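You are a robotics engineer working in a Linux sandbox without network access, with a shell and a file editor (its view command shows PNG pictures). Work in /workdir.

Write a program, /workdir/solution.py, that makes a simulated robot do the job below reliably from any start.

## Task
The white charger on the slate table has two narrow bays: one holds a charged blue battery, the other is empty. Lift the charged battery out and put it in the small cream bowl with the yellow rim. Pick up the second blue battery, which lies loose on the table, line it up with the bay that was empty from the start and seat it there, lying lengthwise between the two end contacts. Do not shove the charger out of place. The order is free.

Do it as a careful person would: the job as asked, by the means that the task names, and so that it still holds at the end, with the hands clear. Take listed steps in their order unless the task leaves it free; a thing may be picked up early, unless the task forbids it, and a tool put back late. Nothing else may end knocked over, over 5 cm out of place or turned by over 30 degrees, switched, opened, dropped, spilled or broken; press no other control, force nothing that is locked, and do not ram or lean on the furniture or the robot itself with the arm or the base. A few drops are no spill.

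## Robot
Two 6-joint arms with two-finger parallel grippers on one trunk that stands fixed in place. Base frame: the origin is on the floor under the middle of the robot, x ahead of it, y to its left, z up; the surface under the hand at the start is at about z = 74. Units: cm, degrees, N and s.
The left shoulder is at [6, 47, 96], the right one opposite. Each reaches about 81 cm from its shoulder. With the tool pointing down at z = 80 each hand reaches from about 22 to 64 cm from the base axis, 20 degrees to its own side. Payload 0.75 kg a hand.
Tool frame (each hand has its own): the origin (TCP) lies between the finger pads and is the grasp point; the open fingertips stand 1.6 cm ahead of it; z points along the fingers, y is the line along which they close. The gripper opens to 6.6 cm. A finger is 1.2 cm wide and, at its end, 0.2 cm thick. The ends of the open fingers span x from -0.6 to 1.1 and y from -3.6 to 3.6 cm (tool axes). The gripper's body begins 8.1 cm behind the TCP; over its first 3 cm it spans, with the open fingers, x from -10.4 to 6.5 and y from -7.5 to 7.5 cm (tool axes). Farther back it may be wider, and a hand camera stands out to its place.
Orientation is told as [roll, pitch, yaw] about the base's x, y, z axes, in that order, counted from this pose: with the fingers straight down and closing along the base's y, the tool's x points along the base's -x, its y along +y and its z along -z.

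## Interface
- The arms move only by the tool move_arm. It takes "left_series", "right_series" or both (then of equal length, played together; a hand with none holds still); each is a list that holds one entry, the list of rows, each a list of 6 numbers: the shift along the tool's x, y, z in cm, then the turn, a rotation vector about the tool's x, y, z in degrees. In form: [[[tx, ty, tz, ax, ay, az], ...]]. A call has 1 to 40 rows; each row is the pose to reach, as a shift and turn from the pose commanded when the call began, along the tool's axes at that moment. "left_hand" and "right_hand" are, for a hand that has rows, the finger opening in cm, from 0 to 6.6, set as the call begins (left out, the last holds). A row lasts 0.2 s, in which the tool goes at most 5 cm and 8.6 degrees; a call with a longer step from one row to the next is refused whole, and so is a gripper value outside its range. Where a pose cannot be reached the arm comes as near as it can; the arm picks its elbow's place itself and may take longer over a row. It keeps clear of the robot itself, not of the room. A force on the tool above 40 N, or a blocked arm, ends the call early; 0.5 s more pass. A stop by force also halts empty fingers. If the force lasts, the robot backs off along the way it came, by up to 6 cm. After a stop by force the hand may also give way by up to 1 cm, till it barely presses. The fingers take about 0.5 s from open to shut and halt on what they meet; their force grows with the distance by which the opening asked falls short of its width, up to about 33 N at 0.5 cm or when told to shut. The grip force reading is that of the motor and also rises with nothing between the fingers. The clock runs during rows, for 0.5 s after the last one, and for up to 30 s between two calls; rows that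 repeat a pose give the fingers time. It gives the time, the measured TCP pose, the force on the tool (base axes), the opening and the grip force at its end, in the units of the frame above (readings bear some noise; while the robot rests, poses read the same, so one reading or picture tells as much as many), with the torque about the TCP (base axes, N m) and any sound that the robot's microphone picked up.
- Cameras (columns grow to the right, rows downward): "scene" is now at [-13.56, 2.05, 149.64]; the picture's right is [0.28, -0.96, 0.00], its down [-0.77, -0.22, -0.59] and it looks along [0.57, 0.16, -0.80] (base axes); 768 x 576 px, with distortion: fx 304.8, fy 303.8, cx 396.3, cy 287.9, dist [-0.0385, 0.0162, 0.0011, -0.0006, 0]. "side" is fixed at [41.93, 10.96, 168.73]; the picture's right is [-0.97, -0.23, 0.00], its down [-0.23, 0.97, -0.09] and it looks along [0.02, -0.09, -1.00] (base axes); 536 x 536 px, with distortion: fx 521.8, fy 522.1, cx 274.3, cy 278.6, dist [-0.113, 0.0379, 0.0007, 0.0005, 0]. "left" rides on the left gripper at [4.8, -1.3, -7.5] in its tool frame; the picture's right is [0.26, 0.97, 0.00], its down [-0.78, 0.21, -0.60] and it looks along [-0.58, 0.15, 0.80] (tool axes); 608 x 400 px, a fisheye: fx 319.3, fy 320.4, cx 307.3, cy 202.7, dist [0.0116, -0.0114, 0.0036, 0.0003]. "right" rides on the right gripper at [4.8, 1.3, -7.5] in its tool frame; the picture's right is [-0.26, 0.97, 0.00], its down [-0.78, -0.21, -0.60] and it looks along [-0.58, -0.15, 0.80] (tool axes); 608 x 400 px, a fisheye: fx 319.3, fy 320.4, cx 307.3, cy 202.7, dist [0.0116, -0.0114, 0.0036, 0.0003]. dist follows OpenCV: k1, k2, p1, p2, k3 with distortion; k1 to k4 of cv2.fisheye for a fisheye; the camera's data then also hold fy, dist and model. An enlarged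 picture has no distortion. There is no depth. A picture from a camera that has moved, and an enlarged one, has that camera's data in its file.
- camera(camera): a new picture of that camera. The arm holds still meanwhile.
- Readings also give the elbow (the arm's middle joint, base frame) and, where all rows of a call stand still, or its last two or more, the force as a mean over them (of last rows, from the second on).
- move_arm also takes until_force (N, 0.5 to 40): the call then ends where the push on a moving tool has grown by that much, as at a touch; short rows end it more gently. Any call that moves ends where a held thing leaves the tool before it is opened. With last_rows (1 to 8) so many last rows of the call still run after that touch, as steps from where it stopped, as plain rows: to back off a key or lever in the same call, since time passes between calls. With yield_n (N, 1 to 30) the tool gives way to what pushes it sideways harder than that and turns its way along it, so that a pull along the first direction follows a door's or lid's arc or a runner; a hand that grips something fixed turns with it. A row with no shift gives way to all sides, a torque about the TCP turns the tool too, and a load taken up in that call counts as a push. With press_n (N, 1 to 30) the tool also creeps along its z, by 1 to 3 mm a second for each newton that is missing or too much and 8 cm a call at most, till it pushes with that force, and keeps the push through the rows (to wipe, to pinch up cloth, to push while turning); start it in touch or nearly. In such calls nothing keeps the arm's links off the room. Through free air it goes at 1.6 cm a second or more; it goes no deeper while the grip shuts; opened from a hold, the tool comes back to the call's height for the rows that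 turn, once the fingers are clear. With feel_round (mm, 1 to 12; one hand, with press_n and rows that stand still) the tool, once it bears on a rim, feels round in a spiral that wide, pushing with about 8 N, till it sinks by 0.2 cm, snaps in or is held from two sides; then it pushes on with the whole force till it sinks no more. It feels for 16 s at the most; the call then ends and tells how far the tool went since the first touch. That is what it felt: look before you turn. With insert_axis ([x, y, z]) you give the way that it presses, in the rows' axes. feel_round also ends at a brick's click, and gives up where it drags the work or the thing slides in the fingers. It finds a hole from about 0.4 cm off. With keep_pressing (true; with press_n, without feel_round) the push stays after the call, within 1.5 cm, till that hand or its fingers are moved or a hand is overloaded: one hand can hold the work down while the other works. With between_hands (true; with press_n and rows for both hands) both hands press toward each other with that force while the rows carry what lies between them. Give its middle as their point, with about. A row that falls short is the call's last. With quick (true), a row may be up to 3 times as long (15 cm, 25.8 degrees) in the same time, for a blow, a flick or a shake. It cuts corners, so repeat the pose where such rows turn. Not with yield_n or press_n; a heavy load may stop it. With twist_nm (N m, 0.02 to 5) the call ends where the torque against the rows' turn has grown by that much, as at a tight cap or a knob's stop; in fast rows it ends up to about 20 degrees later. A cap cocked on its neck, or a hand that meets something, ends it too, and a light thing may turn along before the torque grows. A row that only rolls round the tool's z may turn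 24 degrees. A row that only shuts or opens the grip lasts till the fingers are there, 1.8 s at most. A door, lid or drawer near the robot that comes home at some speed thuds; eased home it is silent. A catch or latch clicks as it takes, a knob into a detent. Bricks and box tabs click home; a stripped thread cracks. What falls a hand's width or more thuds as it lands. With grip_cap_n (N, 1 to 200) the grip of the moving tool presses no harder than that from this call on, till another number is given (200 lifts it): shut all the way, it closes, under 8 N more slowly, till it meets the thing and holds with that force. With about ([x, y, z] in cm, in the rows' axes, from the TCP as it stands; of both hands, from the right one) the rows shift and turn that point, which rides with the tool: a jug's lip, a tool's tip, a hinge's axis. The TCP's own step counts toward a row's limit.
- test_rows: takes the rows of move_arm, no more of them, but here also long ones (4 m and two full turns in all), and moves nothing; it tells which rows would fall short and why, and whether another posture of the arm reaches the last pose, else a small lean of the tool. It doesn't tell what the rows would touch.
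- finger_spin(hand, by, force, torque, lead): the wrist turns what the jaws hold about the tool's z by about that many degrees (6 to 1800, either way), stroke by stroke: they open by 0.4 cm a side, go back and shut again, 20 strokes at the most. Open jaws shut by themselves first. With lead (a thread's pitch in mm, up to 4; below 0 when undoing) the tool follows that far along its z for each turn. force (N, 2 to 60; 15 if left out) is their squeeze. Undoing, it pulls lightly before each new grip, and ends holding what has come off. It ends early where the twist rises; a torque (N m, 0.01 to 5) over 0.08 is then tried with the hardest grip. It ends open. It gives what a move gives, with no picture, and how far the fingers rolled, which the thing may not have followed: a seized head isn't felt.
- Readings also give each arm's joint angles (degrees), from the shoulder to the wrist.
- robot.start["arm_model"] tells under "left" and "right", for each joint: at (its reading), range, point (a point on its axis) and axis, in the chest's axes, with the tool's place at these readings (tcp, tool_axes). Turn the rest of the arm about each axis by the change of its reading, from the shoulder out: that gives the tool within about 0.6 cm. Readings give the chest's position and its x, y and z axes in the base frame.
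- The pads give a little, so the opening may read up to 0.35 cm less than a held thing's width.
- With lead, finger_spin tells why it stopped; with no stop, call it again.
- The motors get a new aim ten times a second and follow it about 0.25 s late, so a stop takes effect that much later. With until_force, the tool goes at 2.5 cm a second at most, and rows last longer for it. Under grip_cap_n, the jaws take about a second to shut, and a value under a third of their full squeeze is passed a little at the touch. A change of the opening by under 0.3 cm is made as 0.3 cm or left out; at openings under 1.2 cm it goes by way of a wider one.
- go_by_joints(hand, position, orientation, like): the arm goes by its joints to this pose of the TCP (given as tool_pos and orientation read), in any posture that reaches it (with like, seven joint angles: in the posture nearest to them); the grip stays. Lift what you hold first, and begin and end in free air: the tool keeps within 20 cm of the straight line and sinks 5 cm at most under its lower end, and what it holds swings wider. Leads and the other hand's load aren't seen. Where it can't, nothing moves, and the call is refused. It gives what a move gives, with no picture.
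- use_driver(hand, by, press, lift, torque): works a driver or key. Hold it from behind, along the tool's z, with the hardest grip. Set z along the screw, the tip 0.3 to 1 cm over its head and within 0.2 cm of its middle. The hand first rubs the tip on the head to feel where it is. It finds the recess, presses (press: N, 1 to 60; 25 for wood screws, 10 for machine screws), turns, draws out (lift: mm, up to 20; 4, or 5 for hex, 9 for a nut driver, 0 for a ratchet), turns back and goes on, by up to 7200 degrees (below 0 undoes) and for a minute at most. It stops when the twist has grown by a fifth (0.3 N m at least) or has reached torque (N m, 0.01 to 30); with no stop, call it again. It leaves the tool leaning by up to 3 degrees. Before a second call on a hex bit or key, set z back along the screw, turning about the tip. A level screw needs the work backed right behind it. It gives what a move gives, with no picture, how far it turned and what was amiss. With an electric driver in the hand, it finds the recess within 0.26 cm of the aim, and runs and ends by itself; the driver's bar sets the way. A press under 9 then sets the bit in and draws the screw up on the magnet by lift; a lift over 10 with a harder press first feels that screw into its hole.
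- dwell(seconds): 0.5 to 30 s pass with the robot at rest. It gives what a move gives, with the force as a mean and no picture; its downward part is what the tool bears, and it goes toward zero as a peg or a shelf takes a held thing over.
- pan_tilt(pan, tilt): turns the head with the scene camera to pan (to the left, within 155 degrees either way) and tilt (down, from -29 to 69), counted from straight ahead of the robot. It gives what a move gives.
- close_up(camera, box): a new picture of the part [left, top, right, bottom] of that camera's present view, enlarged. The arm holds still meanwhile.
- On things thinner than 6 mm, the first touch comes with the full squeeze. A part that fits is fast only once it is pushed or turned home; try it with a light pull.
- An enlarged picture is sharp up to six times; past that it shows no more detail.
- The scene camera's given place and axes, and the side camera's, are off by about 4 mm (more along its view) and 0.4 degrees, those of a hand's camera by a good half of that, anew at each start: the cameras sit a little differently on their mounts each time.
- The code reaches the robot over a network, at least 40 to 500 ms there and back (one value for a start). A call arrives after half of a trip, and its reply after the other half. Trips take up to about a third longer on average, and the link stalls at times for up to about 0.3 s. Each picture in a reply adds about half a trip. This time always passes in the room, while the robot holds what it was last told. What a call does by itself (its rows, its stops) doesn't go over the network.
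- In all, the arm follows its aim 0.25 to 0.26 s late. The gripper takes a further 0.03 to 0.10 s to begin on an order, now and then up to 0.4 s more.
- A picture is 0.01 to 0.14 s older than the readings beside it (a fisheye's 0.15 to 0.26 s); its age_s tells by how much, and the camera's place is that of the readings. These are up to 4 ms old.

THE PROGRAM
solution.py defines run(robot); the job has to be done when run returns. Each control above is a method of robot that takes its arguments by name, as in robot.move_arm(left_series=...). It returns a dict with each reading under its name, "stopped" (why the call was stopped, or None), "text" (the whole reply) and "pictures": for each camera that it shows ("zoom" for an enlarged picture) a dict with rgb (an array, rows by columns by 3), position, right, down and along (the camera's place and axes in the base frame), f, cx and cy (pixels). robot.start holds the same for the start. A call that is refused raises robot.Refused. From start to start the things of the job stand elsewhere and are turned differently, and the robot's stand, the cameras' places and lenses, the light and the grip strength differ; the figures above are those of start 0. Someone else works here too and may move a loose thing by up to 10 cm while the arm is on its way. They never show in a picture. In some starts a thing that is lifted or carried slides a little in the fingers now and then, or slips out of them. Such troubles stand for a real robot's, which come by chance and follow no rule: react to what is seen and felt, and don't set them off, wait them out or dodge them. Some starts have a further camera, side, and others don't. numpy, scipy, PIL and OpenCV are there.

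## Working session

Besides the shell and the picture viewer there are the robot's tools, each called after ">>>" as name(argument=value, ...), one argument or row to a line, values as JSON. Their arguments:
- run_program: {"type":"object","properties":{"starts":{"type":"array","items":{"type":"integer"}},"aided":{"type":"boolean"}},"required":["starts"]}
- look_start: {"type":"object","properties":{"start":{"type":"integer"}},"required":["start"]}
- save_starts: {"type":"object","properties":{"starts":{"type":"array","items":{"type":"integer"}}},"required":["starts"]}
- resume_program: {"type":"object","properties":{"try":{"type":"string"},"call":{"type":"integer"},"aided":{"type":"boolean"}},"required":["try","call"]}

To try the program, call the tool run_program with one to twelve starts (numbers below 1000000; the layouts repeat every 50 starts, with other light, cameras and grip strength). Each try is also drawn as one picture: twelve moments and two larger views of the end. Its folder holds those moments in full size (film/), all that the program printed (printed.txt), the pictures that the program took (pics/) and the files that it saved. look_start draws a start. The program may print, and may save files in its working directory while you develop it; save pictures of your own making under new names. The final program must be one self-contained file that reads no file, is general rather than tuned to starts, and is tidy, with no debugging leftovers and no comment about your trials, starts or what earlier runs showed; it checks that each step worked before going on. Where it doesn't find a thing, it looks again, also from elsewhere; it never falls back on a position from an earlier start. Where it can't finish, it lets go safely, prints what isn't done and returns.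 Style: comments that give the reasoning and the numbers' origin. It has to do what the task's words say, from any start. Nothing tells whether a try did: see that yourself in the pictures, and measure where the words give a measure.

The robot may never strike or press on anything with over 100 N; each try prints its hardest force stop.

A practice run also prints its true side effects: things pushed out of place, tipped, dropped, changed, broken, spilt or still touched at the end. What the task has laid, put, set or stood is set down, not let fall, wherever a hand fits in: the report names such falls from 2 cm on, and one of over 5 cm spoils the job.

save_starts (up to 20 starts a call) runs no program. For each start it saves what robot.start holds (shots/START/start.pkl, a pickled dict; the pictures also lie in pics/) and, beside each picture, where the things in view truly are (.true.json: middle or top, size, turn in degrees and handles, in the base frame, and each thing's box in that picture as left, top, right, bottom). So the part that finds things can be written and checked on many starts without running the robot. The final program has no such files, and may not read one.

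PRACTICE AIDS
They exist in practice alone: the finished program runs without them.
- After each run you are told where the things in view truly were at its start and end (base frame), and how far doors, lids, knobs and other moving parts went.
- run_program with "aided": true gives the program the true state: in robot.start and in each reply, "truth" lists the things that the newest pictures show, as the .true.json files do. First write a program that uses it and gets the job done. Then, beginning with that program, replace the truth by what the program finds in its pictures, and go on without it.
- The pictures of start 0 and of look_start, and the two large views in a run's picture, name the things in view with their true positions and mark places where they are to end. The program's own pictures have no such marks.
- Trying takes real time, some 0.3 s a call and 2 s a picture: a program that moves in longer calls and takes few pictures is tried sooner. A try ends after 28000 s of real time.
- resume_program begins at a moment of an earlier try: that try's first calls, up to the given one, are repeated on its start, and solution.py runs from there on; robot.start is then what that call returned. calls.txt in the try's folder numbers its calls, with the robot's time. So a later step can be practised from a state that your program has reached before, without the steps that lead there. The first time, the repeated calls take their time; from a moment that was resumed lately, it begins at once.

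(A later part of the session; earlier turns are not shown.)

```bash
cd /workdir && grep -v truth runs/008_start7/dev.txt | cut -c1-190 | sed -n 1,125p
```

```text
   1.1     fit#2 finger 100/102 [ 38.90  14.73  94.29] h180.0 t0.5 moved [-0.03  0.31 -0.38 -0.06 -0.02  0.03]
   1.1     fit#3 finger 83/102 [ 41.21 -30.15  97.79] h180.0 t0.5 moved [ 0.03 -0.29 -0.12 -0.05 -0.05 -0.19]
   1.1 SURVEY
   5.0   travel left to [  36.00   36.00  104.00] err [ 0.18  0.09 -0.51  0.39  0.76 -0.27] q [20 -6 99  0 88 20] 
   8.1   travel right to [ 36.00 -36.00 104.00] err [ 0.03  0.08 -0.29 -0.50  0.73  0.05] q [20 -6 98  0 89 20] 
   8.9     fit#9 charger 170/170 [44.52 -5.19 75.75] h-0.3 t0.2 moved [ 0.12  0.01 -0.25 -0.05 -0.17 -0.30]
   8.9     bowl#9 [ 40.25  19.50  74.00] h0.0 t0.0
  15.1   travel left to [ 46.73   8.17  90.54] err [-0.04 -0.01 -0.08  0.22  0.15  0.26] q [ 34  31  78  33  56 -71] 
  15.1     fit#11 charger 199/200 [43.81 -4.48 75.15] h-4.3 t1.6 moved [-0.09 -0.91 -0.85  1.62 -1.78  1.74]
  15.1   correct left by [ 0.52 -0.69  0.85 -1.71  1.70  3.96] off [-0.25 -0.07  0.05  1.70 -1.13  3.08] shift [-0.30  0.29  0.01] 
  15.1     cells#11 ['[47.29 -7.40 76.72] h180.0 t0.0 L0.95']
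  15.1     fit#11 cell 54/70 [45.96 -6.63 77.11] h1.6 t1.5 moved [-0.03  0.78  0.40 -0.00 -1.53  1.59]
  15.1     cells#9 ['[ 35.88 -32.78  74.72] h-100.0 t0.0 L0.95', '[47.35 -7.49 74.72] h0.0 t0.0 L0.90']
  15.1 TROUBLE Trouble('there is not one cell in a bay and one on the table')
  15.1 SURVEY
  20.5   travel left to [  36.00   36.00  104.00] err [-0.19 -0.01 -0.14  0.12  0.28 -0.14] q [21 -6 98 -2 90 17] 
  20.5     fit#14 charger 170/170 [44.53 -5.19 75.75] h-0.3 t0.1 moved [ 0.13  0.01 -0.25 -0.02 -0.15 -0.30]
  20.5     bowl#14 [ 40.25  19.50  74.00] h0.0 t0.0
  26.6   travel left to [ 46.74   8.16  90.54] err [ 0.01 -0.03  0.06 -0.17 -0.06 -0.15] q [ 34  32  76  31  58 -74] 
  26.6     fit#16 charger 199/200 [44.41 -5.20 76.02] h-0.2 t0.2 moved [ 0.08 -0.02  0.02 -0.06 -0.16  0.10]
  26.6   correct left by [-0.08  0.02 -0.02  0.06  0.16 -0.10] off [-0.25 -0.06  0.05  1.71 -0.93  3.07] shift [-0.25  0.27  0.01] 
  26.6     cells#16 ['[47.32 -7.42 76.72] h180.0 t0.0 L0.95']
  26.6     fit#16 cell 57/68 [45.90 -7.17 76.71] h-2.4 t-1.6 moved [-0.12  0.25 -0.01  0.00  1.58 -2.36]
  26.6     cells#14 ['[ 35.90 -32.80  74.72] h-100.0 t0.0 L0.95', '[47.40 -7.49 74.72] h0.0 t0.0 L0.92']
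  26.6   survey charger [44.33 -5.17 76.00] h-0.3 t0.0 bowl [ 40.25  19.50  74.00] h0.0 t0.0 loose [ 35.90 -32.80  74.72] h-100.0 t0.0 charged [45.90 -7.17 76.71] h-2.4 t-1.6 missing set() 
  26.6 CARRY loose
  26.6   plan right grip axis [-0.98  0.00  0.17] pitch 10 roll 0 
  26.6     fit#17 charger 196/200 [44.31 -5.15 76.00] h-0.3 t-0.0 moved [-0.02  0.02 -0.00  0.04  0.00  0.00]
  26.6   correct left by [ 0.02 -0.02  0.00 -0.04 -0.00 -0.00] off [-0.25 -0.05  0.05  1.75 -0.95  3.04] shift [-0.24  0.27  0.01] 
  33.1   travel right to [ 46.66 -18.72  90.84] err [-0.01 -0.12  0.01 -0.34 -0.03  0.08] q [ 22  22  93  36  57 -85] 
  33.1     fit#19 charger 198/200 [43.32 -6.18 74.06] h1.5 t-1.1 moved [-0.59  2.20 -1.94 -4.47  1.01  1.54]
  33.1   correct right by [ 1.02  1.00  1.94  4.46 -1.03 -1.84] off [-0.65 -0.16  0.07  5.20 -1.69 -2.35] shift [-0.55 -1.26 -0.09] 
  33.1 PICK loose right
  34.3   set_fingers right 3.0 -> 3.0 F 0.1 
  45.8   travel right to [ 36.10 -31.67  80.26] err [-0.09 -0.05 -0.00 -0.04  0.18 -0.35] q [ 33  19 115 -14  55 141] 
  45.8     cells#23 ['[ 36.22 -32.85  74.72] h-100.0 t0.0 L0.98']
  45.8     fit#23 cell 97/98 [ 36.19 -32.94  74.44] h-101.3 t0.2 moved [-0.03 -0.09 -0.27 -0.23  0.04 -1.26]
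  45.8     fit#23 cell 72/98 [ 35.89 -34.38  74.20] h79.0 t-1.5 moved [-0.05 -0.17 -0.25 -1.25  0.25  0.23]
  49.0   move right err [ 0.08 -0.15  0.02 -0.13 -0.22 -0.15] 
  49.0     fit#25 cell 95/98 [ 36.16 -32.99  74.44] h-101.0 t0.4 moved [-0.03 -0.05 -0.00 -0.14  0.03  0.30]
  51.0   move right err [ 0.06  0.01  0.09  0.35 -0.17  0.01] 
  51.0     fit#27 cell 80/98 [ 36.15 -33.05  74.44] h-101.0 t0.6 moved [-0.01 -0.06 -0.01 -0.20  0.04 -0.05]
  52.6   inch right err [-0.00  0.03 -0.03  0.45 -0.04 -0.01] 
  54.4   inch right err [ 0.00 -0.12 -0.02 -0.26 -0.04 -0.19] 
  54.4     fit#30 cell 74/98 [ 36.16 -33.03  74.48] h-101.5 t0.1 moved [ 0.01  0.01  0.04  0.44 -0.09 -0.46]
  55.6   set_fingers right 0 -> 1.26 F 33.1 
  58.4   move right err [-0.02  0.20 -0.26  0.24  0.27 -0.05] 
  58.4     fit#33 cell 31/48 [ 36.13 -32.77  76.37] h-101.7 t-4.7 moved [-0.07 -0.18 -0.06 -7.20  1.49 -0.11]
  58.4   check_hold held [ 0.04 -0.04 -0.44] axis [-0.96 -0.01  0.27] open 1.26 
  58.4 SEAT loose right
  66.2   travel right to [46.05 -2.91 79.50] err [-0.30 -0.06 -0.48 -0.22  0.76  0.09] q [ 52  53  55 -15  61  58] 
  66.2     fit#35 cell 16/48 [45.19 -3.06 79.62] h-2.7 t-9.5 moved [ 0.09  0.01 -0.22 -0.71 -3.22 -3.34]
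  66.2   check_hold held [ 0.04 -0.04 -0.44] axis [-0.96 -0.01  0.27] open 1.26 
  66.2     fit#36 charger 169/179 [44.34 -5.19 76.00] h-0.2 t-0.1 moved [ 0.01 -0.02  0.00 -0.07  0.11  0.06]
  66.2   correct left by [-0.01  0.02 -0.00  0.07 -0.11 -0.06] off [-0.23 -0.07  0.05  1.64 -0.97  3.02] shift [-0.27  0.26  0.01] 
  66.2     fit#36 cell 35/49 [46.17 -4.28 78.88] h-0.2 t2.7 moved [ 0.08 -0.50 -0.49  0.22 -3.01 -4.92]
  66.2   correct right by [ 0.57 -1.24 -0.55 -0.00 -3.43  0.06] off [-0.85  0.31  0.43  1.85 -4.49 -0.95] shift [-1.33 -2.37 -0.34] 
  66.2   watch in bay frame [ 0.28 -1.30  2.16] h0.1 t2.7 
  68.5   move right err [-0.13 -0.11 -0.30 -0.70  0.25 -0.12] 
  70.0   inch right err [-0.01  0.04 -0.24 -0.68  0.08  0.34] 
  70.0     fit#39 cell 22/50 [45.52 -2.92 78.13] h-2.0 t-10.4 moved [ 0.14  0.05 -0.34 -0.57 -1.67 -2.80]
  70.0   check_hold held [ 0.04 -0.04 -0.44] axis [-0.96 -0.01  0.27] open 1.26 
  70.0     fit#40 charger 162/176 [44.31 -5.16 76.00] h-0.3 t-0.1 moved [-0.02  0.01 -0.00  0.07  0.05  0.00]
  70.0   correct left by [ 0.02 -0.01  0.00 -0.07 -0.05 -0.00] off [-0.24 -0.06  0.06  1.71 -1.05  2.93] shift [-0.29  0.28  0.01] 
  70.0     fit#40 cell 35/56 [45.90 -3.35 77.59] h0.1 t1.8 moved [ 0.02 -0.41 -0.48  0.00 -1.87  0.02]
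  70.0   correct right by [ 0.02 -0.41 -0.48  0.00 -1.87  0.02] off [-0.76  0.68  0.66  0.02 -6.14 -0.03] shift [-1.89 -2.83 -0.51] 
  70.0   watch in bay frame [ 0.01 -0.37  0.88] h0.4 t1.8 
  72.1   move right err [-0.04 -0.11 -0.10 -0.18 -0.08  0.18] 
  73.3   inch right err [ 0.03  0.21 -0.05  0.70 -0.25  0.22] 
  74.7   inch right err [ 0.02  0.02 -0.09  0.06 -0.12  0.06] 
  74.7     fit#44 cell 17/49 [45.42 -2.95 78.34] h-1.9 t-13.3 moved [ 0.01  0.05 -0.29 -0.57  1.45 -2.64]
  74.7   check_hold held [ 0.04 -0.04 -0.44] axis [-0.96 -0.01  0.27] open 1.26 
  74.7     fit#45 charger 166/177 [44.34 -5.18 76.00] h-0.3 t0.0 moved [ 0.01 -0.00  0.00 -0.02 -0.01 -0.01]
  74.7   correct left by [-0.01  0.00 -0.00  0.02  0.01  0.01] off [-0.23 -0.06  0.05  1.68 -1.04  2.96] shift [-0.29  0.28  0.01] 
  74.7     fit#45 cell 37/58 [45.84 -2.80 78.37] h-1.9 t-1.6 moved [-0.07 -0.09  0.12  0.14  1.28  3.30]
  74.7   correct right by [-0.07  0.16  0.14  0.04  1.72 -1.68] off [-0.89  0.53  0.55  1.24 -4.64  1.04] shift [-1.50 -2.45 -0.43] 
  74.7   watch in bay frame [-0.06  0.18  1.65] h-1.6 t-1.6 
  76.6   inch right err [ 0.07  0.11  0.01 -0.25 -0.30  0.09] 
  77.8   inch right err [ 0.02  0.03 -0.08 -0.40 -0.18  0.08] 
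  77.8     fit#48 cell 15/48 [45.44 -2.91 78.47] h-3.2 t-13.0 moved [ 0.01  0.06 -0.23 -0.53 -0.36 -2.19]
  77.8   check_hold held [ 0.04 -0.04 -0.44] axis [-0.96 -0.01  0.27] open 1.26 
  77.8     fit#49 charger 169/177 [44.32 -5.16 75.98] h-0.3 t0.0 moved [-0.01  0.01 -0.02 -0.01 -0.03  0.02]
  77.8   correct left by [ 0.01 -0.01  0.02  0.01  0.03 -0.02] off [-0.23 -0.08  0.04  1.67 -0.97  2.98] shift [-0.26  0.26  0.02] 
  77.8     fit#49 cell 38/57 [45.94 -3.01 78.22] h0.3 t1.8 moved [ 0.03 -0.06 -0.07 -0.05 -3.20  2.16]
  77.8   correct right by [ 0.03 -0.06 -0.07  0.01 -3.20  2.16] off [-0.54  0.71  0.69 -1.23 -7.16  0.21] shift [-2.28 -2.93 -0.54] 
  77.8   watch in bay frame [ 0.05 -0.03  1.51] h0.6 t1.8 
  79.9   inch right err [-0.02 -0.05 -0.10 -0.16  0.30  0.11] 
  79.9     fit#51 cell 20/49 [45.56 -3.04 77.12] h-1.8 t-8.4 moved [ 0.20  0.03 -0.38 -0.52 -2.06 -3.09]
  79.9   check_hold held [ 0.04 -0.04 -0.44] axis [-0.96 -0.01  0.27] open 1.26 
  79.9     fit#52 charger 145/166 [44.32 -5.18 76.00] h-0.3 t0.0 moved [-0.01 -0.00  0.00 -0.01 -0.01 -0.00]
  79.9   correct left by [ 0.01  0.00 -0.00  0.01  0.01  0.00] off [-0.24 -0.07  0.04  1.67 -0.96  2.99] shift [-0.25  0.26  0.02] 
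  79.9     fit#52 cell 31/55 [45.81 -2.53 77.49] h-0.8 t-1.6 moved [-0.06  0.26  0.36  0.01  3.12 -1.22]
  79.9   correct right by [-0.06  0.51  0.38  0.05  3.12 -1.22] off [-0.74  0.35  0.45  1.44 -4.61  0.13] shift [-1.43 -2.22 -0.37] 
  79.9   watch in bay frame [-0.09  0.46  0.77] h-0.5 t-1.6 
  82.0   move right err [ 0.08  0.13  0.38  0.25 -0.20 -0.20] 
  83.1   inch right err [-0.17 -0.27 -0.40 -0.97  0.48  0.22] 
  84.5   inch right err [-0.02  0.06  0.06 -0.05  0.04  0.30] 
  85.7   inch right err [-0.01  0.06  0.10  0.13  0.01 -0.08] 
  85.7     fit#57 cell 25/48 [45.88 -2.90 78.42] h0.4 t-0.1 moved [-0.01  0.02  0.00  0.00  0.06  0.79]
  85.7   check_hold held [ 0.05 -0.01 -0.44] axis [-0.96  0.00  0.27] open 1.26 
  85.7     fit#58 charger 168/177 [44.31 -5.16 75.99] h-0.4 t-0.0 moved [-0.02  0.01 -0.01  0.06  0.04 -0.09]
  85.7   correct left by [ 0.02 -0.01  0.01 -0.06 -0.04  0.09] off [-0.24 -0.07  0.05  1.70 -1.06  3.02] shift [-0.29  0.28  0.01] 
  85.7     fit#58 cell 34/58 [45.85 -2.69 78.66] h-3.9 t-0.1 moved [-0.02  0.22  0.24 -0.02 -0.37  0.67]
  85.7   correct right by [-0.02  0.22  0.24 -0.02  0.06 -4.31] off [-0.65  0.22  0.34  0.44 -3.55  4.78] shift [-1.49 -1.65 -0.31] 
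  85.7   watch in bay frame [-0.04  0.30  1.94] h-3.6 t-0.1 
  87.7   move right err [ 0.01 -0.02  0.14 -0.21 -0.09 -0.19] 
  88.9   inch right err [-0.16 -0.16 -0.38 -0.28  0.07  0.13] 
  90.1   inch right err [ 0.18  0.17  0.63  1.02 -0.93 -0.06] 
  91.5   inch right err [ 0.20  0.21  0.51  1.08 -0.94  0.14] 
  91.5     fit#63 cell 25/50 [46.02 -2.79 78.78] h-1.1 t-1.5 moved [ 0.19 -0.01 -0.04 -0.10 -3.53 -1.51]
  91.5   check_hold held [ 0.12 -0.03 -0.42] axis [-0.95 -0.02  0.31] open 1.26 
  91.5     fit#64 charger 170/177 [44.36 -5.19 76.01] h-0.3 t0.0 moved [ 0.03 -0.02  0.01 -0.00 -0.03 -0.00]
  91.5   correct left by [-0.03  0.02 -0.01  0.00  0.03  0.00] off [-0.24 -0.07  0.05  1.71 -1.04  3.02] shift [-0.30  0.29  0.01] 
  91.5     fit#64 cell 24/74 [46.01 -2.16 79.16] h-0.5 t3.9 moved [-0.01  0.63  0.38 -0.42 -5.91  5.56]
  91.5 LET_GO loose right
  94.1   move right err [-0.05 -0.08 -0.10 -0.23  0.09  0.06] 
  94.1 LAY_DOWN loose right
 106.5   travel right to [ 29.85   0.19  76.15] err [-0.09 -0.21  0.02 -0.34  0.14 -0.17] q [ 57  46  73  19  57 -80] 
 106.5     fit#68 cell 36/53 [29.90 -0.17 76.16] h119.9 t-3.0 moved [-0.26  0.47 -0.37  7.98  4.58 -0.02]
 106.5   check_hold held [ 0.20 -0.04 -0.06] axis [-0.94 -0.02  0.35] open 1.26 
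 109.0   move right err [-0.12 -0.15 -0.07 -0.27  0.28  0.01] 
 110.0   set_fingers right 2.3 -> 2.28 F 0.1 
 113.6   move right err [ 0.02 -0.03 -0.02  0.06 -0.15  0.24] 
 113.6     cells#72 ['[30.39 -0.95 74.44] h120.0 t0.0 L0.86']
 113.6     fit#72 cell 91/98 [30.15 -0.22 73.22] h120.4 t-4.4 moved [-0.23  0.73 -1.22 -3.84 -2.21  0.42]
```

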